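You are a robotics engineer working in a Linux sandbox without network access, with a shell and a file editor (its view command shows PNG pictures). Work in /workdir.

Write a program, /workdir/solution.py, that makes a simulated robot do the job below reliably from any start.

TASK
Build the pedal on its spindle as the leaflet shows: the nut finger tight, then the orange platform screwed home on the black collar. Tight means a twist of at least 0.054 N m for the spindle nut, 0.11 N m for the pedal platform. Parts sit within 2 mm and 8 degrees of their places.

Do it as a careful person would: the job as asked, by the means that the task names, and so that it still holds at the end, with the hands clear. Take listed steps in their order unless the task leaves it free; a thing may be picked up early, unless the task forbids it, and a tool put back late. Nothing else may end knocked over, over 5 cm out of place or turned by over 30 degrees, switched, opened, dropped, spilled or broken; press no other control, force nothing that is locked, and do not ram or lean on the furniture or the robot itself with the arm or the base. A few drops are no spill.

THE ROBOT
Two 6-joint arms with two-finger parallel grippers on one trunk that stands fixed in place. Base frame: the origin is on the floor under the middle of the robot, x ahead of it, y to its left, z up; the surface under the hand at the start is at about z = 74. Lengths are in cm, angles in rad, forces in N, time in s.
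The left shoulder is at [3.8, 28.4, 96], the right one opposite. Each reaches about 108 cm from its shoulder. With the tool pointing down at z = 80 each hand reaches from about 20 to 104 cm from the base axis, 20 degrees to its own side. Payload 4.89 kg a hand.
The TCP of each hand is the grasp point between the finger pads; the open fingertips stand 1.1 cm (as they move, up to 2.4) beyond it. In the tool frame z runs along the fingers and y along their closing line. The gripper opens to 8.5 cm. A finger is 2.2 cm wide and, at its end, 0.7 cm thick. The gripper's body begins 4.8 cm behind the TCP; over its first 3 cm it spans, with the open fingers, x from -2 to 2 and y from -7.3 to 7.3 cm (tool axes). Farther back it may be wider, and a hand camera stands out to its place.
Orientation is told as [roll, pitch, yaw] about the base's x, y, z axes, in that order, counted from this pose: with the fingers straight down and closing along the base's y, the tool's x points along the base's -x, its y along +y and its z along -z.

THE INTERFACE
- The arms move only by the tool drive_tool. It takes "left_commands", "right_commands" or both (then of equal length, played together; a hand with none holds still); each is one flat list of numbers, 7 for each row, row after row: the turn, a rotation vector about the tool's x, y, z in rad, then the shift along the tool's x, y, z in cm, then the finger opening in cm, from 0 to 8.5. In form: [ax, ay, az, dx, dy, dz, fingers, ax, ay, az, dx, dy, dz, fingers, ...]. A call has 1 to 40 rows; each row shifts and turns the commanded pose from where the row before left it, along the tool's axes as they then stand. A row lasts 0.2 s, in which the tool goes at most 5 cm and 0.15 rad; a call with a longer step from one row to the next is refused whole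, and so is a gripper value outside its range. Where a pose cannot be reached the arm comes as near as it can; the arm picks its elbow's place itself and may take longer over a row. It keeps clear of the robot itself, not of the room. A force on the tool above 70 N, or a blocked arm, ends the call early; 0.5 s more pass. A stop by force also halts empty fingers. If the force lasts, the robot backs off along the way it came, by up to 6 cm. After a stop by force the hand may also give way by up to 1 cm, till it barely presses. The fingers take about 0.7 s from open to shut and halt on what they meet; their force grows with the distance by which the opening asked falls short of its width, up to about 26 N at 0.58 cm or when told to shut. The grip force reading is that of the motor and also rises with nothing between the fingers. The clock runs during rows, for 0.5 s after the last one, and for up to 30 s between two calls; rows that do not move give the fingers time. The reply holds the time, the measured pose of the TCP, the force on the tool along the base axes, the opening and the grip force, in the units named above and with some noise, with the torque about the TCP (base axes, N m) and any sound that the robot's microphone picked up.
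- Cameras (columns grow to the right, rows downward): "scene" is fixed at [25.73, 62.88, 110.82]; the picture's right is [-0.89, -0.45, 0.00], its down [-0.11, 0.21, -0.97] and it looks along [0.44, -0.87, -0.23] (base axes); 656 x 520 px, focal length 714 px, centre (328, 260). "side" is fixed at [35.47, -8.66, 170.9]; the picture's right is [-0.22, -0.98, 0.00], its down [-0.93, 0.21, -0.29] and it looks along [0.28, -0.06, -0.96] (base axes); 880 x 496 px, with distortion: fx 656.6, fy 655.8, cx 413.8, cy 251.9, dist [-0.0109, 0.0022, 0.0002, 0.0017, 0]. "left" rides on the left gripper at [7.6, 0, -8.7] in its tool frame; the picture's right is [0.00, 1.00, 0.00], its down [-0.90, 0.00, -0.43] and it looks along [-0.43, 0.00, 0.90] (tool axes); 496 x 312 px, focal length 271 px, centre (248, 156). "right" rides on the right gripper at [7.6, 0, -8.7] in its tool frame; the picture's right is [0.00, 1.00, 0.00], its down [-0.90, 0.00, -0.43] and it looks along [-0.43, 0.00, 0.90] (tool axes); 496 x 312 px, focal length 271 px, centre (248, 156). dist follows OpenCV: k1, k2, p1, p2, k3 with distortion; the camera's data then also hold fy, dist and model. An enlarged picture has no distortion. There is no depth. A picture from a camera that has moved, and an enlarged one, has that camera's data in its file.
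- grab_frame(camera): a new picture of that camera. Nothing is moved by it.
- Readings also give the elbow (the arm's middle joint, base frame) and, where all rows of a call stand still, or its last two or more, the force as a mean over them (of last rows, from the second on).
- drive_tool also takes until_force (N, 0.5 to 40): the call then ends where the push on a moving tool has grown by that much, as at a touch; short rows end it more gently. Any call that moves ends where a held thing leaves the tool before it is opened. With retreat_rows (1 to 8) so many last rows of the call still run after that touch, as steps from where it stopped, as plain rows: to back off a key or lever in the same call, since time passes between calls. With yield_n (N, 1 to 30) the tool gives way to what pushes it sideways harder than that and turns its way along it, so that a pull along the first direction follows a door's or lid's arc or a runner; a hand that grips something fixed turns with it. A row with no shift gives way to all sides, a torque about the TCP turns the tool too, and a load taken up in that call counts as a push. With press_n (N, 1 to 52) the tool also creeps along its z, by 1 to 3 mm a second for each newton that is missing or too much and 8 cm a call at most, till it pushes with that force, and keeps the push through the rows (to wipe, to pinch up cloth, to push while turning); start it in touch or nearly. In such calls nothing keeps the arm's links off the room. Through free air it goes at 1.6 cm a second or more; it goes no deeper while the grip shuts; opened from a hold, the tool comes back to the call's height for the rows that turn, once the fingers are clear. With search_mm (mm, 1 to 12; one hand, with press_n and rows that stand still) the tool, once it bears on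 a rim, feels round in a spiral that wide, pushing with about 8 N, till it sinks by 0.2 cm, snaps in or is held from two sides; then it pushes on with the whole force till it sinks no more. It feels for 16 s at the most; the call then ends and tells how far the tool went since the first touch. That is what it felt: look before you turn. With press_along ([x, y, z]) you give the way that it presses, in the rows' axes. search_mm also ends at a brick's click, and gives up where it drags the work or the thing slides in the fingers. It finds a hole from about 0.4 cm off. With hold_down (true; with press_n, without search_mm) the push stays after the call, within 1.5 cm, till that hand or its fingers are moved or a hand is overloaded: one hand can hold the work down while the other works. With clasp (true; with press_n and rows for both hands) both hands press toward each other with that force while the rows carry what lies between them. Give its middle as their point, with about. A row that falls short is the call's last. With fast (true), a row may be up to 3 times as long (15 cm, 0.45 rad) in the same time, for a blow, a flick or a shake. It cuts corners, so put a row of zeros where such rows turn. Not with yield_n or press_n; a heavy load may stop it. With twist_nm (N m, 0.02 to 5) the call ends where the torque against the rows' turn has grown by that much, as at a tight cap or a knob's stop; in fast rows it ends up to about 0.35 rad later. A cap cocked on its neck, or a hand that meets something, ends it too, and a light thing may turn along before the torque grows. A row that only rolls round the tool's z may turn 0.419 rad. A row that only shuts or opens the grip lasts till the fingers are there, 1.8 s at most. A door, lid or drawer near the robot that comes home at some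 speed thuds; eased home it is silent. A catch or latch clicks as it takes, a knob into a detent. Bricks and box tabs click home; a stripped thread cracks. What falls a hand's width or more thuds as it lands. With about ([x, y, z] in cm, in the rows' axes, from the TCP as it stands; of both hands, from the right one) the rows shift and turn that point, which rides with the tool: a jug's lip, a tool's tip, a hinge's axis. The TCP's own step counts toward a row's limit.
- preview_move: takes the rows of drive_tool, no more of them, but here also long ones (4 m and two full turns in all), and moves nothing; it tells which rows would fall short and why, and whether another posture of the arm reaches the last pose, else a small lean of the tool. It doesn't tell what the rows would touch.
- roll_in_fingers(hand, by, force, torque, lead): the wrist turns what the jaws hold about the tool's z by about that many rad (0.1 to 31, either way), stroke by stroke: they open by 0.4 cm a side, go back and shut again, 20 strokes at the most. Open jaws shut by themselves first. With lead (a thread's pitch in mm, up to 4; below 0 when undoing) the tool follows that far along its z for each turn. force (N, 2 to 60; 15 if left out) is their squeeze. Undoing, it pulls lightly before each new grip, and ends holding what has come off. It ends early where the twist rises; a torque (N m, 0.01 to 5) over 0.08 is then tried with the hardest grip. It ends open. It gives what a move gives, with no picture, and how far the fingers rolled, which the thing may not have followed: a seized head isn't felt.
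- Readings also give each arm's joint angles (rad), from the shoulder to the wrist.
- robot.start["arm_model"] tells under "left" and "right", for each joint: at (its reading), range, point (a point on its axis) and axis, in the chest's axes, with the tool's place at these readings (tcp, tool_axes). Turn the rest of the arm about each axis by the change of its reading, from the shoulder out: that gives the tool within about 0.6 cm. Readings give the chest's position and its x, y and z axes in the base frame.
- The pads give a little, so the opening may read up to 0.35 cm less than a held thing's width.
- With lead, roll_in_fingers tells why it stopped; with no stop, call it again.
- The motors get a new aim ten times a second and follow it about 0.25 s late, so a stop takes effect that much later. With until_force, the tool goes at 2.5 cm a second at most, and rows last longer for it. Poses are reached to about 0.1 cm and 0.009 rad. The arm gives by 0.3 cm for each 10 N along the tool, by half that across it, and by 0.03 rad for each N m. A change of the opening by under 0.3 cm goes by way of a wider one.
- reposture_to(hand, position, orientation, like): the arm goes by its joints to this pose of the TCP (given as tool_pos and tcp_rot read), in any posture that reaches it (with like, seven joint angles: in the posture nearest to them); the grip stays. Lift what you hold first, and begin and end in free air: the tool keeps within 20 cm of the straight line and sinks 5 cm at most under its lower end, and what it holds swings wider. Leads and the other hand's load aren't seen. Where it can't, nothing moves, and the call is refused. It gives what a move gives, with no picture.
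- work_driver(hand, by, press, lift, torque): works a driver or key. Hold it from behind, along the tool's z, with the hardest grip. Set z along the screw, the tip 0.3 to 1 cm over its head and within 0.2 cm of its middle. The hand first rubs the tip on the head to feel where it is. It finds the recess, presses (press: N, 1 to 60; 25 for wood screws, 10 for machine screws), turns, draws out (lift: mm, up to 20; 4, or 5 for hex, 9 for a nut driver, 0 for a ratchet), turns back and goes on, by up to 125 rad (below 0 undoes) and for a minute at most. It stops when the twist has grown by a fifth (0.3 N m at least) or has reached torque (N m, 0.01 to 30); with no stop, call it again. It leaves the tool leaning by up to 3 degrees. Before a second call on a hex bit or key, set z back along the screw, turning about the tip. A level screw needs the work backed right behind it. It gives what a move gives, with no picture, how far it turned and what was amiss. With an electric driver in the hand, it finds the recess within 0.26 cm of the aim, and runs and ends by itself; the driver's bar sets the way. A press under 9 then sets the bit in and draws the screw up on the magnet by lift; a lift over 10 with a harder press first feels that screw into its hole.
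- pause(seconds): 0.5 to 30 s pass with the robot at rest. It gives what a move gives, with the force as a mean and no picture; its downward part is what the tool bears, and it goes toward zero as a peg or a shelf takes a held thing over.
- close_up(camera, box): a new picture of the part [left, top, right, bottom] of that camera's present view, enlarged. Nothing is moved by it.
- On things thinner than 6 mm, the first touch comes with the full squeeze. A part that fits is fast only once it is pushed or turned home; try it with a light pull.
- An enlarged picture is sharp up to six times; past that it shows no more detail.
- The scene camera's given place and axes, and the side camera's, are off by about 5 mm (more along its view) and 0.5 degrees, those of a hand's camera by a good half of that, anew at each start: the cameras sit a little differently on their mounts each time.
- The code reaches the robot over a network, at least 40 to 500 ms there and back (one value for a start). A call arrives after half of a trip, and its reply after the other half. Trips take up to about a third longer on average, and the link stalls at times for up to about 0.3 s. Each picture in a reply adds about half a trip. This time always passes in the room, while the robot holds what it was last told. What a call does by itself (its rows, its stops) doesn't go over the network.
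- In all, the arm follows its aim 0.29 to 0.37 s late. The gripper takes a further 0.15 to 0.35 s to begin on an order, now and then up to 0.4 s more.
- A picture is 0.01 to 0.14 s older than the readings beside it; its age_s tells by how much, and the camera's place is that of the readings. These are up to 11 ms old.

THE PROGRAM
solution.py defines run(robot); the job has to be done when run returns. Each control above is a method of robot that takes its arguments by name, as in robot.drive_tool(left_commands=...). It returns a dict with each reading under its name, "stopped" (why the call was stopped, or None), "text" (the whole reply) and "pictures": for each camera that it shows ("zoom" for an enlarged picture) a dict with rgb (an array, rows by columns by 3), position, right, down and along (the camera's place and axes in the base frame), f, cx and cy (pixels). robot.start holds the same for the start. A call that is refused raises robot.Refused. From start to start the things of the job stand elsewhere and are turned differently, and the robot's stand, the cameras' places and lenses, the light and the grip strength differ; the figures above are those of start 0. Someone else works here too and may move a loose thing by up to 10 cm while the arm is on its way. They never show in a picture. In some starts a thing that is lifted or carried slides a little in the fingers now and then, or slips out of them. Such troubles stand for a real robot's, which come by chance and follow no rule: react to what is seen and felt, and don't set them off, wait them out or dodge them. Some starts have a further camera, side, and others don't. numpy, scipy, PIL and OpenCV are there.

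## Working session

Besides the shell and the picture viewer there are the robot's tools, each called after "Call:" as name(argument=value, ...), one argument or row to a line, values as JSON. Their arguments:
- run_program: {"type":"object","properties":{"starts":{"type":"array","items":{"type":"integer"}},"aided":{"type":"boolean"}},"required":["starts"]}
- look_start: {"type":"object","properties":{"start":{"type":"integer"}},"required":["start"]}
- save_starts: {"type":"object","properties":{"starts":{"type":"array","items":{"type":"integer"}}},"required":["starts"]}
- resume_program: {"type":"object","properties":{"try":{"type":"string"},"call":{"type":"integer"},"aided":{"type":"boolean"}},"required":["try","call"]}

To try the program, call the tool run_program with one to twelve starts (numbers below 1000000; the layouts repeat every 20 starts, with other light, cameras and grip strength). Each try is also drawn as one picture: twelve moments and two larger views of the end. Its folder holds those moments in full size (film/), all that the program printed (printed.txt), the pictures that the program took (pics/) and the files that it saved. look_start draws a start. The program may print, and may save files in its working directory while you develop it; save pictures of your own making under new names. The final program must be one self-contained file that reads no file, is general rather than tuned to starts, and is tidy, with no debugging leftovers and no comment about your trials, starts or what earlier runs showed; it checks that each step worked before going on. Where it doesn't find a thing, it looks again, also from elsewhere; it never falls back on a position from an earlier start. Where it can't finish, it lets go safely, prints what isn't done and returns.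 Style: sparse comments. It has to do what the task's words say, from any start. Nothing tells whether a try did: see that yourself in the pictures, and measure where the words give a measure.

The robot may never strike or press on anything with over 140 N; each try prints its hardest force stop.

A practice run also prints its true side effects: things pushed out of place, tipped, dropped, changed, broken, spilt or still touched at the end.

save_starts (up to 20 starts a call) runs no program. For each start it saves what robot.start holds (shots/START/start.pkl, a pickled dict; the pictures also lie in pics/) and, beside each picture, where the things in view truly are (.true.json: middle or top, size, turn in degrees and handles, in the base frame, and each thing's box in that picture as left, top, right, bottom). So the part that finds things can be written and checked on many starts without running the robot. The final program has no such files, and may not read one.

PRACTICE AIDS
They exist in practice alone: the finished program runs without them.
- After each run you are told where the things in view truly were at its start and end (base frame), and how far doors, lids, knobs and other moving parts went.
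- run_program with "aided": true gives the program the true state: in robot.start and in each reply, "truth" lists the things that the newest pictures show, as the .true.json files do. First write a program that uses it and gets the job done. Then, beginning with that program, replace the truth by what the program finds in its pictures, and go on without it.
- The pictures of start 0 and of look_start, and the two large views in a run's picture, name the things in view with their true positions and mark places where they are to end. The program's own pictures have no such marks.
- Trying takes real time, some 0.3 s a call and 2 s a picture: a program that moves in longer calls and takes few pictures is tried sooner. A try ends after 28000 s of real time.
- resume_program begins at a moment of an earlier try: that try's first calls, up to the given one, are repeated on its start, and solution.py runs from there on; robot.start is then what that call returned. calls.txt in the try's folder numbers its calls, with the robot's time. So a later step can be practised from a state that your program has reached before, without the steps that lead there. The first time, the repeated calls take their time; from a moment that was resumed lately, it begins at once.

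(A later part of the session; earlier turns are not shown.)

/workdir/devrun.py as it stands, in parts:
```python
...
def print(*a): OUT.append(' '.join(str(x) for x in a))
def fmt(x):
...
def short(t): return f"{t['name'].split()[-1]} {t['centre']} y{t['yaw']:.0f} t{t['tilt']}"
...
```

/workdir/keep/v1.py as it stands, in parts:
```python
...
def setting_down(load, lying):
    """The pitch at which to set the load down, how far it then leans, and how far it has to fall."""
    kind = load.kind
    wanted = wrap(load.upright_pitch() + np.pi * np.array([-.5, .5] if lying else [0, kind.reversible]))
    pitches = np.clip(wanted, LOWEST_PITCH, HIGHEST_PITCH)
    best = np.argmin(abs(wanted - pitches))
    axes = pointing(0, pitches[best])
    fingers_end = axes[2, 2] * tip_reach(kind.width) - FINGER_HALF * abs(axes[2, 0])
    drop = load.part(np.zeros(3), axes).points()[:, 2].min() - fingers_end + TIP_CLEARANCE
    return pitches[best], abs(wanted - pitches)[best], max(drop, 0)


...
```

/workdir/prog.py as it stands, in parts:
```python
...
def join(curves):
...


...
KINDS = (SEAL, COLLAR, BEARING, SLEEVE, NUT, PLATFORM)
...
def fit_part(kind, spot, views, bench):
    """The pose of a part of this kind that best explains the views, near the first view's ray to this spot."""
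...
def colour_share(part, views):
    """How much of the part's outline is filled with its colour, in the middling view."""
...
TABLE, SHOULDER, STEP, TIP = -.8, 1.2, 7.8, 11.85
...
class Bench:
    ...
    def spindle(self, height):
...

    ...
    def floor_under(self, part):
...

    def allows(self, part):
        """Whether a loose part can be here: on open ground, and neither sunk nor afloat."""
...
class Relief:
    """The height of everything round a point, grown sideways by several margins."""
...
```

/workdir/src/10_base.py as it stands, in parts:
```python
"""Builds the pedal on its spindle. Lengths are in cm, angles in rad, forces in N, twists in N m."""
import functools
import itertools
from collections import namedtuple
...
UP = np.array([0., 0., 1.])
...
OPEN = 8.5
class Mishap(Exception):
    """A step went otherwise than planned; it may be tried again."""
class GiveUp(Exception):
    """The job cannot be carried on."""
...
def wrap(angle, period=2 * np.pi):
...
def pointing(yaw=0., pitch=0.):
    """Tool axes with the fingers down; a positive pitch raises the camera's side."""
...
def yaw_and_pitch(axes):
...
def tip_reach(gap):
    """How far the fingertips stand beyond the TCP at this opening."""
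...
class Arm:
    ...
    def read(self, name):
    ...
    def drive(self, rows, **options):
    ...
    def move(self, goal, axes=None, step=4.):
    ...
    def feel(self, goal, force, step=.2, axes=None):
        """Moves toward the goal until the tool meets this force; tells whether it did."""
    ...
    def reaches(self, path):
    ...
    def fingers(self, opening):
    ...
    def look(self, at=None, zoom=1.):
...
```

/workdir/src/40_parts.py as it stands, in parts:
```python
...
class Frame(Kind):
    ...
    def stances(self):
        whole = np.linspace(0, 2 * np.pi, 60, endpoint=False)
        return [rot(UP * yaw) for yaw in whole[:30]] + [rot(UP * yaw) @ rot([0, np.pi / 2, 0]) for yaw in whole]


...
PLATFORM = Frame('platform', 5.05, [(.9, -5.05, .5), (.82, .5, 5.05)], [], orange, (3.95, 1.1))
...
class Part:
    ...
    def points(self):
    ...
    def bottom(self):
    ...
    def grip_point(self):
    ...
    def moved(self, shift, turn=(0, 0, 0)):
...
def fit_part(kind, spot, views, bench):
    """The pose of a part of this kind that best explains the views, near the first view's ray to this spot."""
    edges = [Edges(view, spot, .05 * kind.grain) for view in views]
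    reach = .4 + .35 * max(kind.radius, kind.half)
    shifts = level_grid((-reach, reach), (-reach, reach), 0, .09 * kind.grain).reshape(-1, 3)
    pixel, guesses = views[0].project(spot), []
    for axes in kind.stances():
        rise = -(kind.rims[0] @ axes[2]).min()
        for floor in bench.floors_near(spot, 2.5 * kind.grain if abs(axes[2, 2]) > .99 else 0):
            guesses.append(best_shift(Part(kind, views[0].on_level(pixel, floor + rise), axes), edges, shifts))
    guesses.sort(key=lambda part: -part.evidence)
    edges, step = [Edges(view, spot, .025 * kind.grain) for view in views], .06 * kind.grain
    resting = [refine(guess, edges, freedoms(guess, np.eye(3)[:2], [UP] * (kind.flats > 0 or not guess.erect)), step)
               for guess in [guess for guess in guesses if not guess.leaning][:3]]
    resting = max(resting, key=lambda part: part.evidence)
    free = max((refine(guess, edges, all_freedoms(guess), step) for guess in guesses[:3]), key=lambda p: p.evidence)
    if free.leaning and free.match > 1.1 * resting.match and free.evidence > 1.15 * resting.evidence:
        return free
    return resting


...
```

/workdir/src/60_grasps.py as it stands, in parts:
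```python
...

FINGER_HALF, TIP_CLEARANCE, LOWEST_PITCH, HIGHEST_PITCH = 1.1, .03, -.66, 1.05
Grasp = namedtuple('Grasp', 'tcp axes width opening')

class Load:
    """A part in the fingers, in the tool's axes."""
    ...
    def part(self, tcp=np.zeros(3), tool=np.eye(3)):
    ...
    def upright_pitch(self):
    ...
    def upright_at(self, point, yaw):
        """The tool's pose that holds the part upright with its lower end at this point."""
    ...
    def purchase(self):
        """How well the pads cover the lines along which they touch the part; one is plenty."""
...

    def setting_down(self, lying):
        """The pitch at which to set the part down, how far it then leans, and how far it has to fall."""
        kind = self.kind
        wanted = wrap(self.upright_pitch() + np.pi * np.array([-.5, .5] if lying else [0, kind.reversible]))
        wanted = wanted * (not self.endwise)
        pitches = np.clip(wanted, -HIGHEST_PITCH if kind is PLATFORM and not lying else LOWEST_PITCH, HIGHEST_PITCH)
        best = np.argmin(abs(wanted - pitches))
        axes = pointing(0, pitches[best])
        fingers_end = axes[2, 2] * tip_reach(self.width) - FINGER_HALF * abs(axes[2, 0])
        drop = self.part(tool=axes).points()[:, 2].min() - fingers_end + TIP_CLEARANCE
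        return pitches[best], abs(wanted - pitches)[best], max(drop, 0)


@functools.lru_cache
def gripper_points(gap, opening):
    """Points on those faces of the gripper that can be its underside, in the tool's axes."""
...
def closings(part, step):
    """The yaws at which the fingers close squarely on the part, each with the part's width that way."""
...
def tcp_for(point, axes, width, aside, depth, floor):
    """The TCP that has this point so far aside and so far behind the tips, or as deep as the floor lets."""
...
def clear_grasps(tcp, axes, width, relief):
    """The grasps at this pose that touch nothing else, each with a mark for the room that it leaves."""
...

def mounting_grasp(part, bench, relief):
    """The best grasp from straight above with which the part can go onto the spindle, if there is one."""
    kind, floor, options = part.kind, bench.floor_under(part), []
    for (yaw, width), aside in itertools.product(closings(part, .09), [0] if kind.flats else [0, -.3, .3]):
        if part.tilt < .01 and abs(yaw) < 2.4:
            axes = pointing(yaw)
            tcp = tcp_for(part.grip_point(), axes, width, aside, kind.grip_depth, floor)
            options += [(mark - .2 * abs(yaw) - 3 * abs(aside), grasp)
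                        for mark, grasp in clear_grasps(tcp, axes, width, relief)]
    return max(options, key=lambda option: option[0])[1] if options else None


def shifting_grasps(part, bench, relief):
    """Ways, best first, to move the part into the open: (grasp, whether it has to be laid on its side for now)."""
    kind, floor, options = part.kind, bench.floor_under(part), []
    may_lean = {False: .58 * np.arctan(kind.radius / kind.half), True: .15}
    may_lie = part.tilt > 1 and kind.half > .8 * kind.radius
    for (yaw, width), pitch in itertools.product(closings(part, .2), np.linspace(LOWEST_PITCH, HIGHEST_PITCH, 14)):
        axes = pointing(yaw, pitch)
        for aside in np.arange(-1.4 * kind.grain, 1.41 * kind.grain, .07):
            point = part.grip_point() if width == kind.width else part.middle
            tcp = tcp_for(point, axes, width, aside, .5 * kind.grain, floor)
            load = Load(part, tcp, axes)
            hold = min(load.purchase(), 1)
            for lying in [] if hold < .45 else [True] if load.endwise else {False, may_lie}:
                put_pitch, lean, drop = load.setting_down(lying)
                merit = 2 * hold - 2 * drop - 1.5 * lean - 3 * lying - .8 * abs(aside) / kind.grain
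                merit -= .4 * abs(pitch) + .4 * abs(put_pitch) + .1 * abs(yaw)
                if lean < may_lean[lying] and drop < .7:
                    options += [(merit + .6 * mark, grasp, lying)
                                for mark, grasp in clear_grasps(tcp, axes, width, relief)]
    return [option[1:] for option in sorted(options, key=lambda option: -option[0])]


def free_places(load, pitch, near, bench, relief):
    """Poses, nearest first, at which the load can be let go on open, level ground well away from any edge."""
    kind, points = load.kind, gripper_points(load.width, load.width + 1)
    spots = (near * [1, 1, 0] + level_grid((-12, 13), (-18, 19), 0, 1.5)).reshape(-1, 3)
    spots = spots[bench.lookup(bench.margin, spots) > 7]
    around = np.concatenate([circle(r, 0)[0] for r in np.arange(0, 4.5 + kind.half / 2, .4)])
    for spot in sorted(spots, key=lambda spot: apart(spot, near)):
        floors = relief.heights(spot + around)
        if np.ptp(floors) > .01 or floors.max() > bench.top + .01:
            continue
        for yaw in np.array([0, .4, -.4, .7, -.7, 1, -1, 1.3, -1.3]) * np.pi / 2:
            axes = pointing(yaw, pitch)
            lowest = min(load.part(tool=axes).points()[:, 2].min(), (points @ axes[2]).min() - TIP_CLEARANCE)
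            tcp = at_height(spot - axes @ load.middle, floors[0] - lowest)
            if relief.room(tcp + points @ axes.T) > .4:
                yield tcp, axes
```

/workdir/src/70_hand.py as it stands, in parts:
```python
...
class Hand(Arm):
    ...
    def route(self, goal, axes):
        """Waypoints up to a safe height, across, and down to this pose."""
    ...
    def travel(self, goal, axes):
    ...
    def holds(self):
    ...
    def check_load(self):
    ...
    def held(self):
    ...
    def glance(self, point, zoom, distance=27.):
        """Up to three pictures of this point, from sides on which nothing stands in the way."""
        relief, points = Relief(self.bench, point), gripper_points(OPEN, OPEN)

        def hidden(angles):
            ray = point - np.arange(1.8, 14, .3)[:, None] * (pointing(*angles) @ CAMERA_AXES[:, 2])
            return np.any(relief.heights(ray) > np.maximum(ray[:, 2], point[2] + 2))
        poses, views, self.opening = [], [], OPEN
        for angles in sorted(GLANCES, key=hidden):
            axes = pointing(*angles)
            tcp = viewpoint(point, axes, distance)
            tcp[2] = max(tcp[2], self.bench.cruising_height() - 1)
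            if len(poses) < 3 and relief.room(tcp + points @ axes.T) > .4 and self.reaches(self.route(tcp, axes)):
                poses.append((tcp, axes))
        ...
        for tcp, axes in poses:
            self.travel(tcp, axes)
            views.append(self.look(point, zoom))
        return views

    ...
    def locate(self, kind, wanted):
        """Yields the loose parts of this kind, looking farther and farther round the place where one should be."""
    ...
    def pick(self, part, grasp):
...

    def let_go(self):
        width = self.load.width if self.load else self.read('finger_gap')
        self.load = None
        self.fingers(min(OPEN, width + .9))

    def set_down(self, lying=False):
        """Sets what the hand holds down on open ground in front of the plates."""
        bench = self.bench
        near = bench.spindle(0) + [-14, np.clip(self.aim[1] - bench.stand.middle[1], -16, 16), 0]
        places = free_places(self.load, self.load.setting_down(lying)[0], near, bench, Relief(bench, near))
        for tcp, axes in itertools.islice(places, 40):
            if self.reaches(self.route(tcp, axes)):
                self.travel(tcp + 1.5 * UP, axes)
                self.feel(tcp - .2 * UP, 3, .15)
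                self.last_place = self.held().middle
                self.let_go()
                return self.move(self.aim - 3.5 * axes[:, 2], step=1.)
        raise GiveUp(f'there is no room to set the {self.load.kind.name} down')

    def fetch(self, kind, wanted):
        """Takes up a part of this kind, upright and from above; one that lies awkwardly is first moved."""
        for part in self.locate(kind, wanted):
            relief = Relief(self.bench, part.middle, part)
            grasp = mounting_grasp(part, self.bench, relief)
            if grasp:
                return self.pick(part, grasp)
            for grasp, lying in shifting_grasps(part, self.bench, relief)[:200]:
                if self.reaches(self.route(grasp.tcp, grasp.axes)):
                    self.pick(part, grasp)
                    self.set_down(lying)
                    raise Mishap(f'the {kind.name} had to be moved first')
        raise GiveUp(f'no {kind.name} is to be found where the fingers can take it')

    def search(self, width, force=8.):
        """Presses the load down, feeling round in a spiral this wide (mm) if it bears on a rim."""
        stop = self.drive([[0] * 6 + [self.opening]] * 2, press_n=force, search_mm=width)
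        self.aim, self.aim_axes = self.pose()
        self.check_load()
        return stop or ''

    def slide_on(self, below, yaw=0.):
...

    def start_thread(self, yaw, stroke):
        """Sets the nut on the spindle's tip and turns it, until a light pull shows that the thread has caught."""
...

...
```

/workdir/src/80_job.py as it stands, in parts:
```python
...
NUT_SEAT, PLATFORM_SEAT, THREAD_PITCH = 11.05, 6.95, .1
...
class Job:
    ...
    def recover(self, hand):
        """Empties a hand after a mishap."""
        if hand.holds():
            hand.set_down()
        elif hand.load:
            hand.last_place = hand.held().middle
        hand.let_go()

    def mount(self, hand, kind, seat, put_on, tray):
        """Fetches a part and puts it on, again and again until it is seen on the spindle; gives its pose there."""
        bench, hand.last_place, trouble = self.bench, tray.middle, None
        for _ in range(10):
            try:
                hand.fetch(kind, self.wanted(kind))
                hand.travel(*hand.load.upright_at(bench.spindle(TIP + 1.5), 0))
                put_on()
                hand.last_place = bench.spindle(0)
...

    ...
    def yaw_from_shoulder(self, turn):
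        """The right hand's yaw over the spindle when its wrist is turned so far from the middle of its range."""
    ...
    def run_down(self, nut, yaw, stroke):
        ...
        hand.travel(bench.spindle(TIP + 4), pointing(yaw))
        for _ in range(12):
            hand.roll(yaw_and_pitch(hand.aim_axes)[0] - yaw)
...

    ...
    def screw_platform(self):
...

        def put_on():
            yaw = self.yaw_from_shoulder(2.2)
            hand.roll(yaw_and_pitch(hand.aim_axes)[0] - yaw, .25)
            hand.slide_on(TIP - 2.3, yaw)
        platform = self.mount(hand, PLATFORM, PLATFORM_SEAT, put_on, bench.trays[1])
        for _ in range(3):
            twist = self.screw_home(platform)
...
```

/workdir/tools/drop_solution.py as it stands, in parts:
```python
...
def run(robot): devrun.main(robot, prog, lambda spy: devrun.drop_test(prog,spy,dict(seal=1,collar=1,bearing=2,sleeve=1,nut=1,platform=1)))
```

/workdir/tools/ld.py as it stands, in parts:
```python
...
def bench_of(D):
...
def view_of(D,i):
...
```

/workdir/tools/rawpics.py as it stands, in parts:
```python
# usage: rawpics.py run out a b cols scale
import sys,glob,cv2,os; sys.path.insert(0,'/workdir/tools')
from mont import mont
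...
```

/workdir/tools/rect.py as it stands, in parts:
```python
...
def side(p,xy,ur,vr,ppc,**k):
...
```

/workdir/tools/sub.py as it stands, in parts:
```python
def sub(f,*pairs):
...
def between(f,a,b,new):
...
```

```bash
cd /workdir && cat tools/sub.py && cp -r src keep/src_030 && cat > /tmp/e1.py <<'EOF'
import sys; sys.path.insert(0,'/workdir/tools')
from sub import sub, between
sub('src/40_parts.py',
("""        return [rot(UP * yaw) for yaw in whole[:30]] + [rot(UP * yaw) @ rot([0, np.pi / 2, 0]) for yaw in whole]
""","""        found = [rot(UP * yaw) for yaw in whole[:30]] + [rot(UP * yaw) @ rot([0, np.pi / 2, 0]) for yaw in whole]
        for tilt, roll in itertools.product((.75, 1.2, 1.57, 1.95, 2.4), (-.8, -.35, 0, .35, .8, 1.57)):
            found += [rot(UP * yaw) @ rot([0, tilt, 0]) @ rot(UP * roll) for yaw in whole[::3]]
        return found
"""))
between('src/60_grasps.py','def mounting_grasp(','def shifting_grasps(','''def best_first(options):
    return [option[1:] for option in sorted(options, key=lambda option: -option[0])]


def upright_grasps(part, bench, relief):
    """Grasps from straight above on a part that stands upright."""
    kind, floor = part.kind, bench.floor_under(part)
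    for (yaw, width), aside in itertools.product(closings(part, .09), [0] if kind.flats else [0, -.3, .3]):
        if abs(yaw) < 2.4:
            axes = pointing(yaw)
            tcp = tcp_for(part.grip_point(), axes, width, aside, kind.grip_depth, floor)
            for mark, grasp in clear_grasps(tcp, axes, width, relief):
                yield mark - .2 * abs(yaw) - 3 * abs(aside), grasp


def window_grasps(part, bench, relief):
    """Grasps on the hub of a fallen platform, through its frame, with which the wrist can raise it upright."""
    floor = bench.floor_under(part)
    for (yaw, width), pitch in itertools.product(closings(part, .2), np.linspace(-.65, .65, 14)):
        axes = pointing(yaw, pitch)
        for along, depth in itertools.product(np.arange(1.9, 3.6, .1), (.9, .5)):
            tcp = tcp_for(part.middle + along * part.axes[:, 2], axes, width, 0, depth, floor)
            load = Load(part, tcp, axes)
            if abs(load.upright_pitch()) < STEEPEST_MOUNT and load.purchase() > 1.5:
                for mark, grasp in clear_grasps(tcp, axes, width, relief):
                    yield mark - .1 * abs(yaw) - abs(pitch) + .3 * depth, grasp


def mounting_grasps(part, bench, relief):
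    """Grasps, best first, with which the part can go straight onto the spindle."""
    if part.tilt < .01:
        return best_first(upright_grasps(part, bench, relief))
    return best_first(window_grasps(part, bench, relief)) if part.kind is PLATFORM else []


''')
sub('src/60_grasps.py',
("FINGER_HALF, TIP_CLEARANCE, LOWEST_PITCH, HIGHEST_PITCH = 1.1, .03, -.66, 1.05\n","FINGER_HALF, TIP_CLEARANCE = 1.1, .03\nLOWEST_PITCH, HIGHEST_PITCH, STEEPEST_MOUNT = -.66, 1.05, 1.35\n"),
("Grasp = namedtuple('Grasp', 'tcp axes width opening')","Grasp = namedtuple('Grasp', 'tcp axes width opening')"),
("np.clip(wanted, -HIGHEST_PITCH if kind is PLATFORM and not lying else LOWEST_PITCH, HIGHEST_PITCH)","np.clip(wanted, LOWEST_PITCH, HIGHEST_PITCH)"),
("    return [option[1:] for option in sorted(options, key=lambda option: -option[0])]\n\n\ndef free_places","    return best_first(options)\n\n\ndef free_places"),
)
EOF
python3 /tmp/e1.py && sed -n 60,135p src/60_grasps.py
```

```text
def sub(f,*pairs):
    f='/workdir/'+f; s=open(f).read()
    for a,b in pairs:
        assert a in s,(f,a); s=s.replace(a,b)
    open(f,'w').write(s)
def between(f,a,b,new):
    f='/workdir/'+f; s=open(f).read(); i=s.index(a); j=s.index(b,i) if b else len(s)
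    open(f,'w').write(s[:i]+new+s[j:])
def closings(part, step):
    """The yaws at which the fingers close squarely on the part, each with the part's width that way."""
    kind, turns = part.kind, np.arange(4) * np.pi / 2
    if abs(part.axes[2, 2]) < .99:
        ways = zip(bearing_of(part.axes[:, 2]) + turns, [kind.width, 2 * kind.half] * 2)
        ways = [(yaw, width) for yaw, width in ways if width == kind.width or width < 3 and not part.leaning]
    elif kind.flats:
        first = bearing_of(part.axes[:, 0]) + np.pi / 2
        ways = [(first + 2 * np.pi * k / kind.flats, kind.width) for k in range(kind.flats)]
    else:
        ways = [(k * step, kind.width) for k in range(-int(np.pi / step), int(np.pi / step) + 1)]
    return [(wrap(yaw), width) for yaw, width in ways if abs(wrap(yaw)) < 3.05]


def tcp_for(point, axes, width, aside, depth, floor):
    """The TCP that has this point so far aside and so far behind the tips, or as deep as the floor lets."""
    tips = point + axes @ [-aside, 0, depth]
    short = floor + TIP_CLEARANCE - (tips[2] - FINGER_HALF * abs(axes[2, 0]))
    return tips - axes[:, 2] * (tip_reach(width) + max(short, 0) / -axes[2, 2])


def clear_grasps(tcp, axes, width, relief):
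    """The grasps at this pose that touch nothing else, each with a mark for the room that it leaves."""
    for extra in (1., .6):
        room = relief.room(tcp + gripper_points(width, width + extra) @ axes.T)
        if room:
            yield np.log(room) + 1.5 * extra, Grasp(tcp, axes, width, width + extra)


def best_first(options):
    return [option[1:] for option in sorted(options, key=lambda option: -option[0])]


def upright_grasps(part, bench, relief):
    """Grasps from straight above on a part that stands upright."""
    kind, floor = part.kind, bench.floor_under(part)
    for (yaw, width), aside in itertools.product(closings(part, .09), [0] if kind.flats else [0, -.3, .3]):
        if abs(yaw) < 2.4:
            axes = pointing(yaw)
            tcp = tcp_for(part.grip_point(), axes, width, aside, kind.grip_depth, floor)
            for mark, grasp in clear_grasps(tcp, axes, width, relief):
                yield mark - .2 * abs(yaw) - 3 * abs(aside), grasp


def window_grasps(part, bench, relief):
    """Grasps on the hub of a fallen platform, through its frame, with which the wrist can raise it upright."""
    floor = bench.floor_under(part)
    for (yaw, width), pitch in itertools.product(closings(part, .2), np.linspace(-.65, .65, 14)):
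        axes = pointing(yaw, pitch)
        for along, depth in itertools.product(np.arange(1.9, 3.6, .1), (.9, .5)):
            tcp = tcp_for(part.middle + along * part.axes[:, 2], axes, width, 0, depth, floor)
            load = Load(part, tcp, axes)
            if abs(load.upright_pitch()) < STEEPEST_MOUNT and load.purchase() > 1.5:
                for mark, grasp in clear_grasps(tcp, axes, width, relief):
                    yield mark - .1 * abs(yaw) - abs(pitch) + .3 * depth, grasp


def mounting_grasps(part, bench, relief):
    """Grasps, best first, with which the part can go straight onto the spindle."""
    if part.tilt < .01:
        return best_first(upright_grasps(part, bench, relief))
    return best_first(window_grasps(part, bench, relief)) if part.kind is PLATFORM else []


def shifting_grasps(part, bench, relief):
    """Ways, best first, to move the part into the open: (grasp, whether it has to be laid on its side for now)."""
    kind, floor, options = part.kind, bench.floor_under(part), []
    may_lean = {False: .58 * np.arctan(kind.radius / kind.half), True: .15}
    may_lie = part.tilt > 1 and kind.half > .8 * kind.radius
    for (yaw, width), pitch in itertools.product(closings(part, .2), np.linspace(LOWEST_PITCH, HIGHEST_PITCH, 14)):
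        axes = pointing(yaw, pitch)
        for aside in np.arange(-1.4 * kind.grain, 1.41 * kind.grain, .07):
            point = part.grip_point() if width == kind.width else part.middle
            tcp = tcp_for(point, axes, width, aside, .5 * kind.grain, floor)
            load = Load(part, tcp, axes)
            hold = min(load.purchase(), 1)
```

```bash
cd /workdir && cat > /tmp/e2.py <<'EOF'
import sys; sys.path.insert(0,'/workdir/tools')
from sub import sub, between
between('src/60_grasps.py','    def setting_down(self, lying):','@functools.lru_cache','''    def setting_down(self):
        """The best pitch at which to set the part down, after a mark for how well that goes; upright is best."""
        kind, options = self.kind, [(-np.inf, 0.)]
        for quarters in [1] if self.endwise else [0, 2 * kind.reversible, 1, -1]:
            wanted, lying = wrap(self.upright_pitch() + quarters * np.pi / 2) * (not self.endwise), quarters % 2
            pitch = np.clip(wanted, LOWEST_PITCH, HIGHEST_PITCH)
            if abs(wanted - pitch) < (.15 if lying else .58 * np.arctan(kind.radius / kind.half)):
                axes = pointing(0, pitch)
                fingers_end = axes[2, 2] * tip_reach(self.width) - FINGER_HALF * abs(axes[2, 0])
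                drop = max(self.part(tool=axes).points()[:, 2].min() - fingers_end + TIP_CLEARANCE, 0)
                if drop < .7:
                    options.append((-2 * drop - 1.5 * abs(wanted - pitch) - 3 * lying - .4 * abs(pitch), pitch))
        return max(options)


''')
between('src/60_grasps.py','def best_first(','def upright_grasps(','''def best_first(options):
    return [option for _, option in sorted(options, key=lambda marked: -marked[0])]


''')
between('src/60_grasps.py','def mounting_grasps(','def free_places(','''def mounting_grasps(part, bench, relief):
    """Grasps with which the part can go straight onto the spindle."""
    if part.tilt < .01:
        return upright_grasps(part, bench, relief)
    return window_grasps(part, bench, relief) if part.kind is PLATFORM else []


def shifting_grasps(part, bench, relief):
    """Grasps with which the part can be moved into the open."""
    kind, floor = part.kind, bench.floor_under(part)
    for (yaw, width), pitch in itertools.product(closings(part, .2), np.linspace(LOWEST_PITCH, HIGHEST_PITCH, 14)):
        axes, point = pointing(yaw, pitch), part.grip_point() if width == kind.width else part.middle
        for aside in np.arange(-1.4 * kind.grain, 1.41 * kind.grain, .07):
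            tcp = tcp_for(point, axes, width, aside, .5 * kind.grain, floor)
            load = Load(part, tcp, axes)
            hold = min(load.purchase(), 1)
            merit = 2 * hold + load.setting_down()[0] if hold > .45 else -np.inf
            for mark, grasp in clear_grasps(tcp, axes, width, relief) if merit > -np.inf else []:
                yield merit + .6 * mark - .8 * abs(aside) / kind.grain - .4 * abs(pitch) - .1 * abs(yaw), grasp


''')
sub('src/60_grasps.py',("def free_places(load, pitch, near, bench, relief):","def free_places(load, near, bench, relief):"),
("    kind, points = load.kind, gripper_points(load.width, load.width + 1)","    kind, pitch, points = load.kind, load.setting_down()[1], gripper_points(load.width, load.width + 1)"))
between('src/70_hand.py','    def let_go(self):','    def start_thread(','''    def let_go(self):
        """Opens the fingers a little and draws them back."""
        width = self.load.width if self.load else self.read('finger_gap')
        self.load = None
        self.fingers(min(OPEN, width + .9))
        self.move(self.aim - 3.5 * self.aim_axes[:, 2], step=1.)

    def set_down(self):
        """Sets what the hand holds down on open ground in front of the plates."""
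        bench = self.bench
        near = bench.spindle(0) + [-14, np.clip(self.aim[1] - bench.stand.middle[1], -16, 16), 0]
        for tcp, axes in itertools.islice(free_places(self.load, near, bench, Relief(bench, near)), 40):
            if self.reaches(self.route(tcp, axes)):
                self.travel(tcp + 1.5 * UP, axes)
                self.feel(tcp - .2 * UP, 3, .15)
                self.last_place = self.held().middle
                return self.let_go()
        raise GiveUp(f'there is no room to set the {self.load.kind.name} down')

    def first_in_reach(self, grasps):
        return next((grasp for grasp in best_first(grasps)[:200] if self.reaches(self.route(*grasp[:2]))), None)

    def fetch(self, kind, wanted):
        """Takes up a part of this kind, ready for the spindle; one that lies awkwardly is first moved."""
        for part in self.locate(kind, wanted):
            relief = Relief(self.bench, part.middle, part)
            if grasp := self.first_in_reach(mounting_grasps(part, self.bench, relief)):
                return self.pick(part, grasp)
            if grasp := self.first_in_reach(shifting_grasps(part, self.bench, relief)):
                self.pick(part, grasp)
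                self.set_down()
                raise Mishap(f'the {kind.name} had to be moved first')
        raise GiveUp(f'no {kind.name} is to be found where the fingers can take it')

    def bring_over_spindle(self):
        """Holds the load upright over the spindle's tip; a leaning hand comes from its own side."""
        pitch = self.load.upright_pitch()
        yaws = np.array([0.]) if abs(pitch) < .1 else wrap(np.pi * (pitch > 0) - self.sign * np.array([.9, 1.2, .6]))
        for yaw in yaws:
            pose = self.load.upright_at(self.bench.spindle(TIP + 1.5), yaw)
            if self.reaches(self.route(*pose)):
                return self.travel(*pose)
        raise Mishap('the spindle is out of reach')

    def search(self, width, force=8.):
        """Presses the load down, feeling round in a spiral this wide (mm) if it bears on a rim."""
        stop = self.drive([[0] * 6 + [self.opening]] * 2, press_n=force, search_mm=width,
                          press_along=(-UP @ self.aim_axes).tolist())
        self.aim, self.aim_axes = self.pose()
        self.check_load()
        return stop or ''

    def slide_on(self, below):
        """Lowers the load down the spindle until it bears on something under this height."""
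        yaw = yaw_and_pitch(self.aim_axes)[0]
        for width in (3, 3, 4, 6):
            height = min(self.held().bottom()[2] - self.bench.top, TIP + .3)
            tcp, axes = self.load.upright_at(self.bench.spindle(height), yaw)
            self.feel(tcp, 3, axes=axes)
            self.search(width)
            if self.held().bottom()[2] < self.bench.top + below:
                return
            self.move(self.aim + .4 * UP, step=.4)
        raise Mishap(f'the {self.load.kind.name} does not go onto the spindle')

''')
sub('src/70_hand.py',("""            self.travel(tcp, axes)
            views.append(self.look(point, zoom))
        return views""","""            with contextlib.suppress(Mishap):
                self.travel(tcp, axes)
                views.append(self.look(point, zoom))
        return views"""))
sub('src/10_base.py',("import functools\n","import contextlib\nimport functools\n"))
sub('src/80_job.py',("""        if hand.holds():
            hand.set_down()
        elif hand.load:
            hand.last_place = hand.held().middle
        hand.let_go()
""","""        if hand.holds():
            return hand.set_down()
        if hand.load:
            hand.last_place = hand.held().middle
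        hand.let_go()
"""),
("                hand.travel(*hand.load.upright_at(bench.spindle(TIP + 1.5), 0))\n","                hand.bring_over_spindle()\n"),
("for _ in range(10):","for _ in range(12):"),
("""
        def put_on():
            yaw = self.yaw_from_shoulder(2.2)
            hand.roll(yaw_and_pitch(hand.aim_axes)[0] - yaw, .25)
            hand.slide_on(TIP - 2.3, yaw)
        platform = self.mount(hand, PLATFORM, PLATFORM_SEAT, put_on, bench.trays[1])""","""        platform = self.mount(hand, PLATFORM, PLATFORM_SEAT, lambda: hand.slide_on(TIP - 2.3), bench.trays[1])"""),
)
sub('src/40_parts.py',("""    if free.leaning and free.match > 1.1 * resting.match and free.evidence > 1.15 * resting.evidence:
        return free
    return resting""","""    better = free.match > 1.1 * resting.match and free.evidence > 1.15 * resting.evidence
    return free if free.leaning and better or kind is PLATFORM and not resting.erect else resting"""))
EOF
python3 /tmp/e2.py && sh tools/build.sh && python3 --version && python3 -c "import prog" && grep -n "examine(<platform" runs/030_start{12,3,7}/trace.txt | cut -c1-400 | sed -e 's/| at.*pic/pic/' | head -30
```

```text
Python 3.13.15
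runs/030_start12/trace.txt:3:n48 t65  r.examine(<platform [77.67, -13.99, 81.07] tilt0 yaw-1 m0.45 e20.8>, [platform]) -> <platform [77.62, -14.02, 81.07] tilt0 yaw0 m0.50 e23.7> pic19 TRUE platform [77.7, -14.0, 81.0] y-90 t0 cpu3
runs/030_start12/trace.txt:190:n676 t1088  r.examine(<platform [77.61, -14.02, 81.07] tilt0 yaw180 m0.46 e24.7>, [platform]) -> <platform [77.64, -14.01, 81.07] tilt0 yaw180 m0.49 e22.9> pic169 TRUE platform [77.7, -14.0, 81.0] y-90 t0 cpu3
runs/030_start12/trace.txt:200:n711 t1142  r.examine(<platform [71.67, -8.54, 74.92] tilt90 yaw-90 m0.42 e20.4>, [platform]) -> <platform [71.37, -8.02, 75.72] tilt90 yaw-91 m0.53 e39.2> pic178 TRUE platform [71.3, -8.0, 75.8] y179 t90 cpu3
runs/030_start3/trace.txt:3:n48 t70  r.examine(<platform [67.61, -18.98, 81.07] tilt0 yaw-180 m0.48 e23.3>, [platform]) -> <platform [67.63, -18.98, 81.07] tilt0 yaw0 m0.51 e24.2> pic19 TRUE platform [67.7, -19.0, 81.0] y-90 t0 cpu3
runs/030_start3/trace.txt:220:n793 t1318  r.examine(<platform [67.6, -18.97, 81.07] tilt0 yaw-180 m0.49 e28.0>, [platform]) -> <platform [67.63, -18.99, 81.07] tilt0 yaw0 m0.51 e24.7> pic189 TRUE platform [67.7, -19.0, 81.0] y-90 t0 cpu3
runs/030_start3/trace.txt:230:n833 t1393  r.examine(<platform [62.08, 7.45, 75.72] tilt90 yaw-43 m0.40 e13.9>, [platform]) -> <platform [62.37, 7.36, 74.92] tilt90 yaw-42 m0.42 e24.8> pic199 TRUE platform [62.1, 7.4, 75.7] y-132 t92 cpu3
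runs/030_start3/trace.txt:236:n855 t1430  r.examine(<platform [62.14, 7.41, 75.72] tilt90 yaw-43 m0.56 e36.3>, [platform]) -> <platform [62.38, 7.38, 74.92] tilt90 yaw-43 m0.41 e24.0> pic206 TRUE platform [62.1, 7.4, 75.7] y-132 t92
runs/030_start3/trace.txt:246:n888 t1486  r.examine(<platform [48.61, 5.61, 74.92] tilt90 yaw2 m0.56 e35.9>, [platform]) -> <platform [48.61, 5.59, 74.92] tilt90 yaw2 m0.54 e39.4> pic213 TRUE platform [48.6, 5.6, 75.0] y-89 t90
runs/030_start3/trace.txt:256:n923 t1545  r.examine(<platform [51.59, 5.06, 74.92] tilt90 yaw18 m0.52 e32.1>, [platform]) -> <platform [51.61, 5.05, 74.92] tilt90 yaw18 m0.51 e35.5> pic220 TRUE platform [51.5, 5.0, 75.2] y-71 t87
runs/030_start3/trace.txt:263:n947 t1580  r.examine(<platform [51.69, 5.13, 74.92] tilt90 yaw18 m0.54 e34.2>, [platform]) -> <platform [51.72, 5.12, 74.92] tilt90 yaw18 m0.51 e35.7> pic227 TRUE platform [51.6, 5.1, 75.2] y-72 t87
runs/030_start3/trace.txt:270:n971 t1615  r.examine(<platform [51.81, 5.22, 74.92] tilt90 yaw17 m0.53 e33.0>, [platform]) -> <platform [51.82, 5.21, 74.92] tilt90 yaw17 m0.50 e35.1> pic234 TRUE platform [51.7, 5.2, 75.2] y-72 t87
runs/030_start3/trace.txt:277:n995 t1650  r.examine(<platform [52.03, 5.33, 74.92] tilt90 yaw16 m0.53 e33.1>, [platform]) -> <platform [52.04, 5.32, 74.92] tilt90 yaw16 m0.50 e35.3> pic241 TRUE platform [51.9, 5.3, 75.2] y-73 t87
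runs/030_start3/trace.txt:283:n1017 t1681  r.examine(<platform [52.0, 5.32, 74.92] tilt90 yaw16 m0.54 e34.3>, [platform]) -> <platform [52.03, 5.33, 74.92] tilt90 yaw16 m0.50 e35.0> pic248 TRUE platform [51.9, 5.3, 75.2] y-73 t87
runs/030_start3/trace.txt:290:n1042 t1719  r.examine(<platform [52.06, 5.46, 74.92] tilt90 yaw17 m0.54 e33.6>, [platform]) -> <platform [52.11, 5.46, 74.92] tilt90 yaw17 m0.51 e35.7> pic255 TRUE platform [52.0, 5.4, 75.2] y-73 t87
runs/030_start7/trace.txt:3:n48 t67  r.examine(<platform [67.64, -23.98, 81.05] tilt0 yaw0 m0.46 e21.3>, [platform]) -> <platform [67.64, -23.95, 81.05] tilt0 yaw0 m0.49 e22.8> pic19 TRUE platform [67.7, -24.0, 81.0] y-90 t0 cpu3
runs/030_start7/trace.txt:150:n605 t990  r.examine(<platform [67.66, -23.98, 81.05] tilt0 yaw0 m0.46 e24.9>, [platform]) -> <platform [67.66, -23.97, 81.05] tilt0 yaw0 m0.49 e22.8> pic157 TRUE platform [67.7, -24.0, 81.0] y-90 t0 cpu3
runs/030_start7/trace.txt:159:n636 t1042  r.examine(<platform [49.91, -15.11, 74.9] tilt90 yaw39 m0.60 e27.9>, [platform]) -> <platform [49.97, -15.07, 74.9] tilt90 yaw38 m0.53 e38.5> pic164 TRUE platform [49.9, -15.1, 75.0] y128 t90
runs/030_start7/trace.txt:169:n671 t1104  r.examine(<platform [52.79, -11.65, 74.9] tilt90 yaw-14 m0.51 e30.6>, [platform]) -> <platform [52.76, -11.64, 74.9] tilt90 yaw-14 m0.54 e39.4> pic171 TRUE platform [52.7, -11.6, 75.0] y76 t90
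runs/030_start7/trace.txt:179:n706 t1167  r.examine(<platform [50.24, -12.35, 74.9] tilt90 yaw0 m0.53 e33.3>, [platform]) -> <platform [50.22, -12.36, 74.9] tilt90 yaw0 m0.54 e39.4> pic178 TRUE platform [50.2, -12.4, 75.0] y90 t90
runs/030_start7/trace.txt:189:n741 t1227  r.examine(<platform [51.72, -13.41, 74.9] tilt90 yaw20 m0.52 e31.9>, [platform]) -> <platform [51.69, -13.43, 74.9] tilt90 yaw20 m0.54 e38.8> pic185 TRUE platform [51.7, -13.4, 75.0] y110 t90
runs/030_start7/trace.txt:199:n776 t1285  r.examine(<platform [50.22, -12.45, 74.9] tilt90 yaw-0 m0.53 e32.9>, [platform]) -> <platform [50.2, -12.47, 74.9] tilt90 yaw-1 m0.54 e39.5> pic192 TRUE platform [50.2, -12.4, 75.0] y89 t90
runs/030_start7/trace.txt:209:n811 t1343  r.examine(<platform [51.9, -12.15, 74.9] tilt90 yaw-22 m0.51 e31.4>, [platform]) -> <platform [51.92, -12.16, 74.9] tilt90 yaw-21 m0.54 e39.1> pic199 TRUE platform [51.9, -12.2, 75.0] y69 t90
runs/030_start7/trace.txt:219:n846 t1402  r.examine(<platform [52.44, -13.69, 74.9] tilt90 yaw4 m0.52 e31.7>, [platform]) -> <platform [52.43, -13.69, 74.9] tilt90 yaw4 m0.51 e36.3> pic206 TRUE platform [52.3, -13.7, 75.2] y93 t88
runs/030_start7/trace.txt:229:n881 t1460  r.examine(<platform [49.82, -13.54, 79.05] tilt0 yaw175 m0.45 e18.8>, [platform]) -> <platform [49.82, -13.54, 79.05] tilt0 yaw175 m0.50 e23.6> pic213 TRUE platform [49.9, -13.5, 79.0] y85 t0
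```

```bash
cd /workdir && cat > tools/refit.py <<'EOF'
"""usage: refit.py kind run... : refits the examine views of non-upright parts"""
import sys,re,time; sys.path.insert(0,'/workdir/tools')
from ld import *
from devrun import fmt,short
from multiprocessing import Pool
kind=[k for k in KINDS if k.name==sys.argv[1]][0]
def one(run):
    D=load(run); b=bench_of(D); out=[]
    for l in open(f'/workdir/runs/{run}/trace.txt'):
        m=re.search(r'examine\(<%s (\[.*?\]) tilt(\d+).*pic(\d+)'%kind.name,l)
        if not m or m.group(2)=='0' and 'tilt0' in l.split('->')[1]: continue
        i=int(m.group(3)); vs=[view_of(D,j) for j in range(i-2,i+1) if 'examine' in D['log'][j]['tag']]
        t=time.process_time(); p=fit_part(kind,np.array(eval(m.group(1))),vs,b)
        tr=[t for t in vs[-1].truth or [] if kind.name in t['name']]
        roll=np.degrees(np.arcsin(p.axes[2,1]))
        out.append(f"{run} {i} {fmt(p)} roll{roll:.0f} col{colour_share(p,vs):.2f} ok{b.allows(p)} | {short(min(tr,key=lambda t:np.linalg.norm(t['centre']-p.middle))) if tr else ''} {time.process_time()-t:.0f}s")
    return out
if __name__=='__main__':
    for o in Pool(4).map(one,sys.argv[2:]): print('\n'.join(o))
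EOF
nproc; python3 tools/refit.py platform 030_start12 030_start3 030_start7; python3 tools/pics.py 030_start3 view/a.png 3 1 197:200;  python3 tools/pics.py 030_start3 view/b.png 3 1 218:222
```

```text
2
030_start12 178 <platform [71.38, -8.01, 75.77] tilt90 yaw-179 m0.57 e43.4> roll-3 col0.59 okTrue | platform [71.3, -8.0, 75.8] y179 t90 16s
030_start3 199 <platform [62.11, 7.41, 75.67] tilt92 yaw155 m0.56 e41.1> roll-1 col0.61 okTrue | platform [62.1, 7.4, 75.7] y-132 t92 16s
030_start3 206 <platform [62.1, 7.39, 75.68] tilt92 yaw157 m0.56 e41.2> roll-1 col0.60 okTrue | platform [62.1, 7.4, 75.7] y-132 t92 15s
030_start3 213 <platform [48.6, 5.59, 74.98] tilt91 yaw-117 m0.56 e42.3> roll-2 col0.58 okTrue | platform [48.6, 5.6, 75.0] y-89 t90 13s
030_start3 220 <platform [51.53, 5.04, 75.17] tilt89 yaw90 m0.57 e43.3> roll4 col0.58 okTrue | platform [51.5, 5.0, 75.2] y-71 t87 16s
030_start3 227 <platform [51.64, 5.12, 75.16] tilt89 yaw90 m0.57 e43.7> roll4 col0.58 okTrue | platform [51.6, 5.1, 75.2] y-72 t87 15s
030_start3 234 <platform [51.73, 5.21, 75.2] tilt89 yaw90 m0.57 e43.5> roll4 col0.58 okTrue | platform [51.7, 5.2, 75.2] y-72 t87 13s
030_start3 241 <platform [51.96, 5.32, 75.17] tilt89 yaw88 m0.57 e44.1> roll4 col0.58 okTrue | platform [51.9, 5.3, 75.2] y-73 t87 14s
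030_start3 248 <platform [51.94, 5.33, 75.18] tilt88 yaw87 m0.57 e44.2> roll5 col0.58 okTrue | platform [51.9, 5.3, 75.2] y-73 t87 15s
030_start3 255 <platform [52.04, 5.46, 75.16] tilt88 yaw89 m0.58 e44.2> roll5 col0.58 okTrue | platform [52.0, 5.4, 75.2] y-73 t87 15s
030_start7 164 <platform [49.97, -15.08, 74.92] tilt90 yaw138 m0.56 e41.5> roll3 col0.58 okTrue | platform [49.9, -15.1, 75.0] y128 t90 16s
030_start7 171 <platform [52.75, -11.66, 74.94] tilt91 yaw101 m0.56 e42.0> roll2 col0.59 okTrue | platform [52.7, -11.6, 75.0] y76 t90 14s
030_start7 178 <platform [50.22, -12.37, 74.93] tilt91 yaw120 m0.56 e41.9> roll2 col0.57 okTrue | platform [50.2, -12.4, 75.0] y90 t90 14s
030_start7 185 <platform [51.68, -13.42, 74.93] tilt91 yaw-95 m0.56 e42.2> roll-2 col0.59 okTrue | platform [51.7, -13.4, 75.0] y110 t90 14s
030_start7 192 <platform [50.19, -12.46, 74.97] tilt91 yaw-123 m0.56 e42.1> roll-2 col0.57 okTrue | platform [50.2, -12.4, 75.0] y89 t90 15s
030_start7 199 <platform [51.9, -12.16, 74.95] tilt91 yaw94 m0.56 e42.0> roll2 col0.58 okTrue | platform [51.9, -12.2, 75.0] y69 t90 13s
030_start7 206 <platform [52.36, -13.7, 75.15] tilt89 yaw-74 m0.56 e43.0> roll-4 col0.58 okTrue | platform [52.3, -13.7, 75.2] y93 t88 14s
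```

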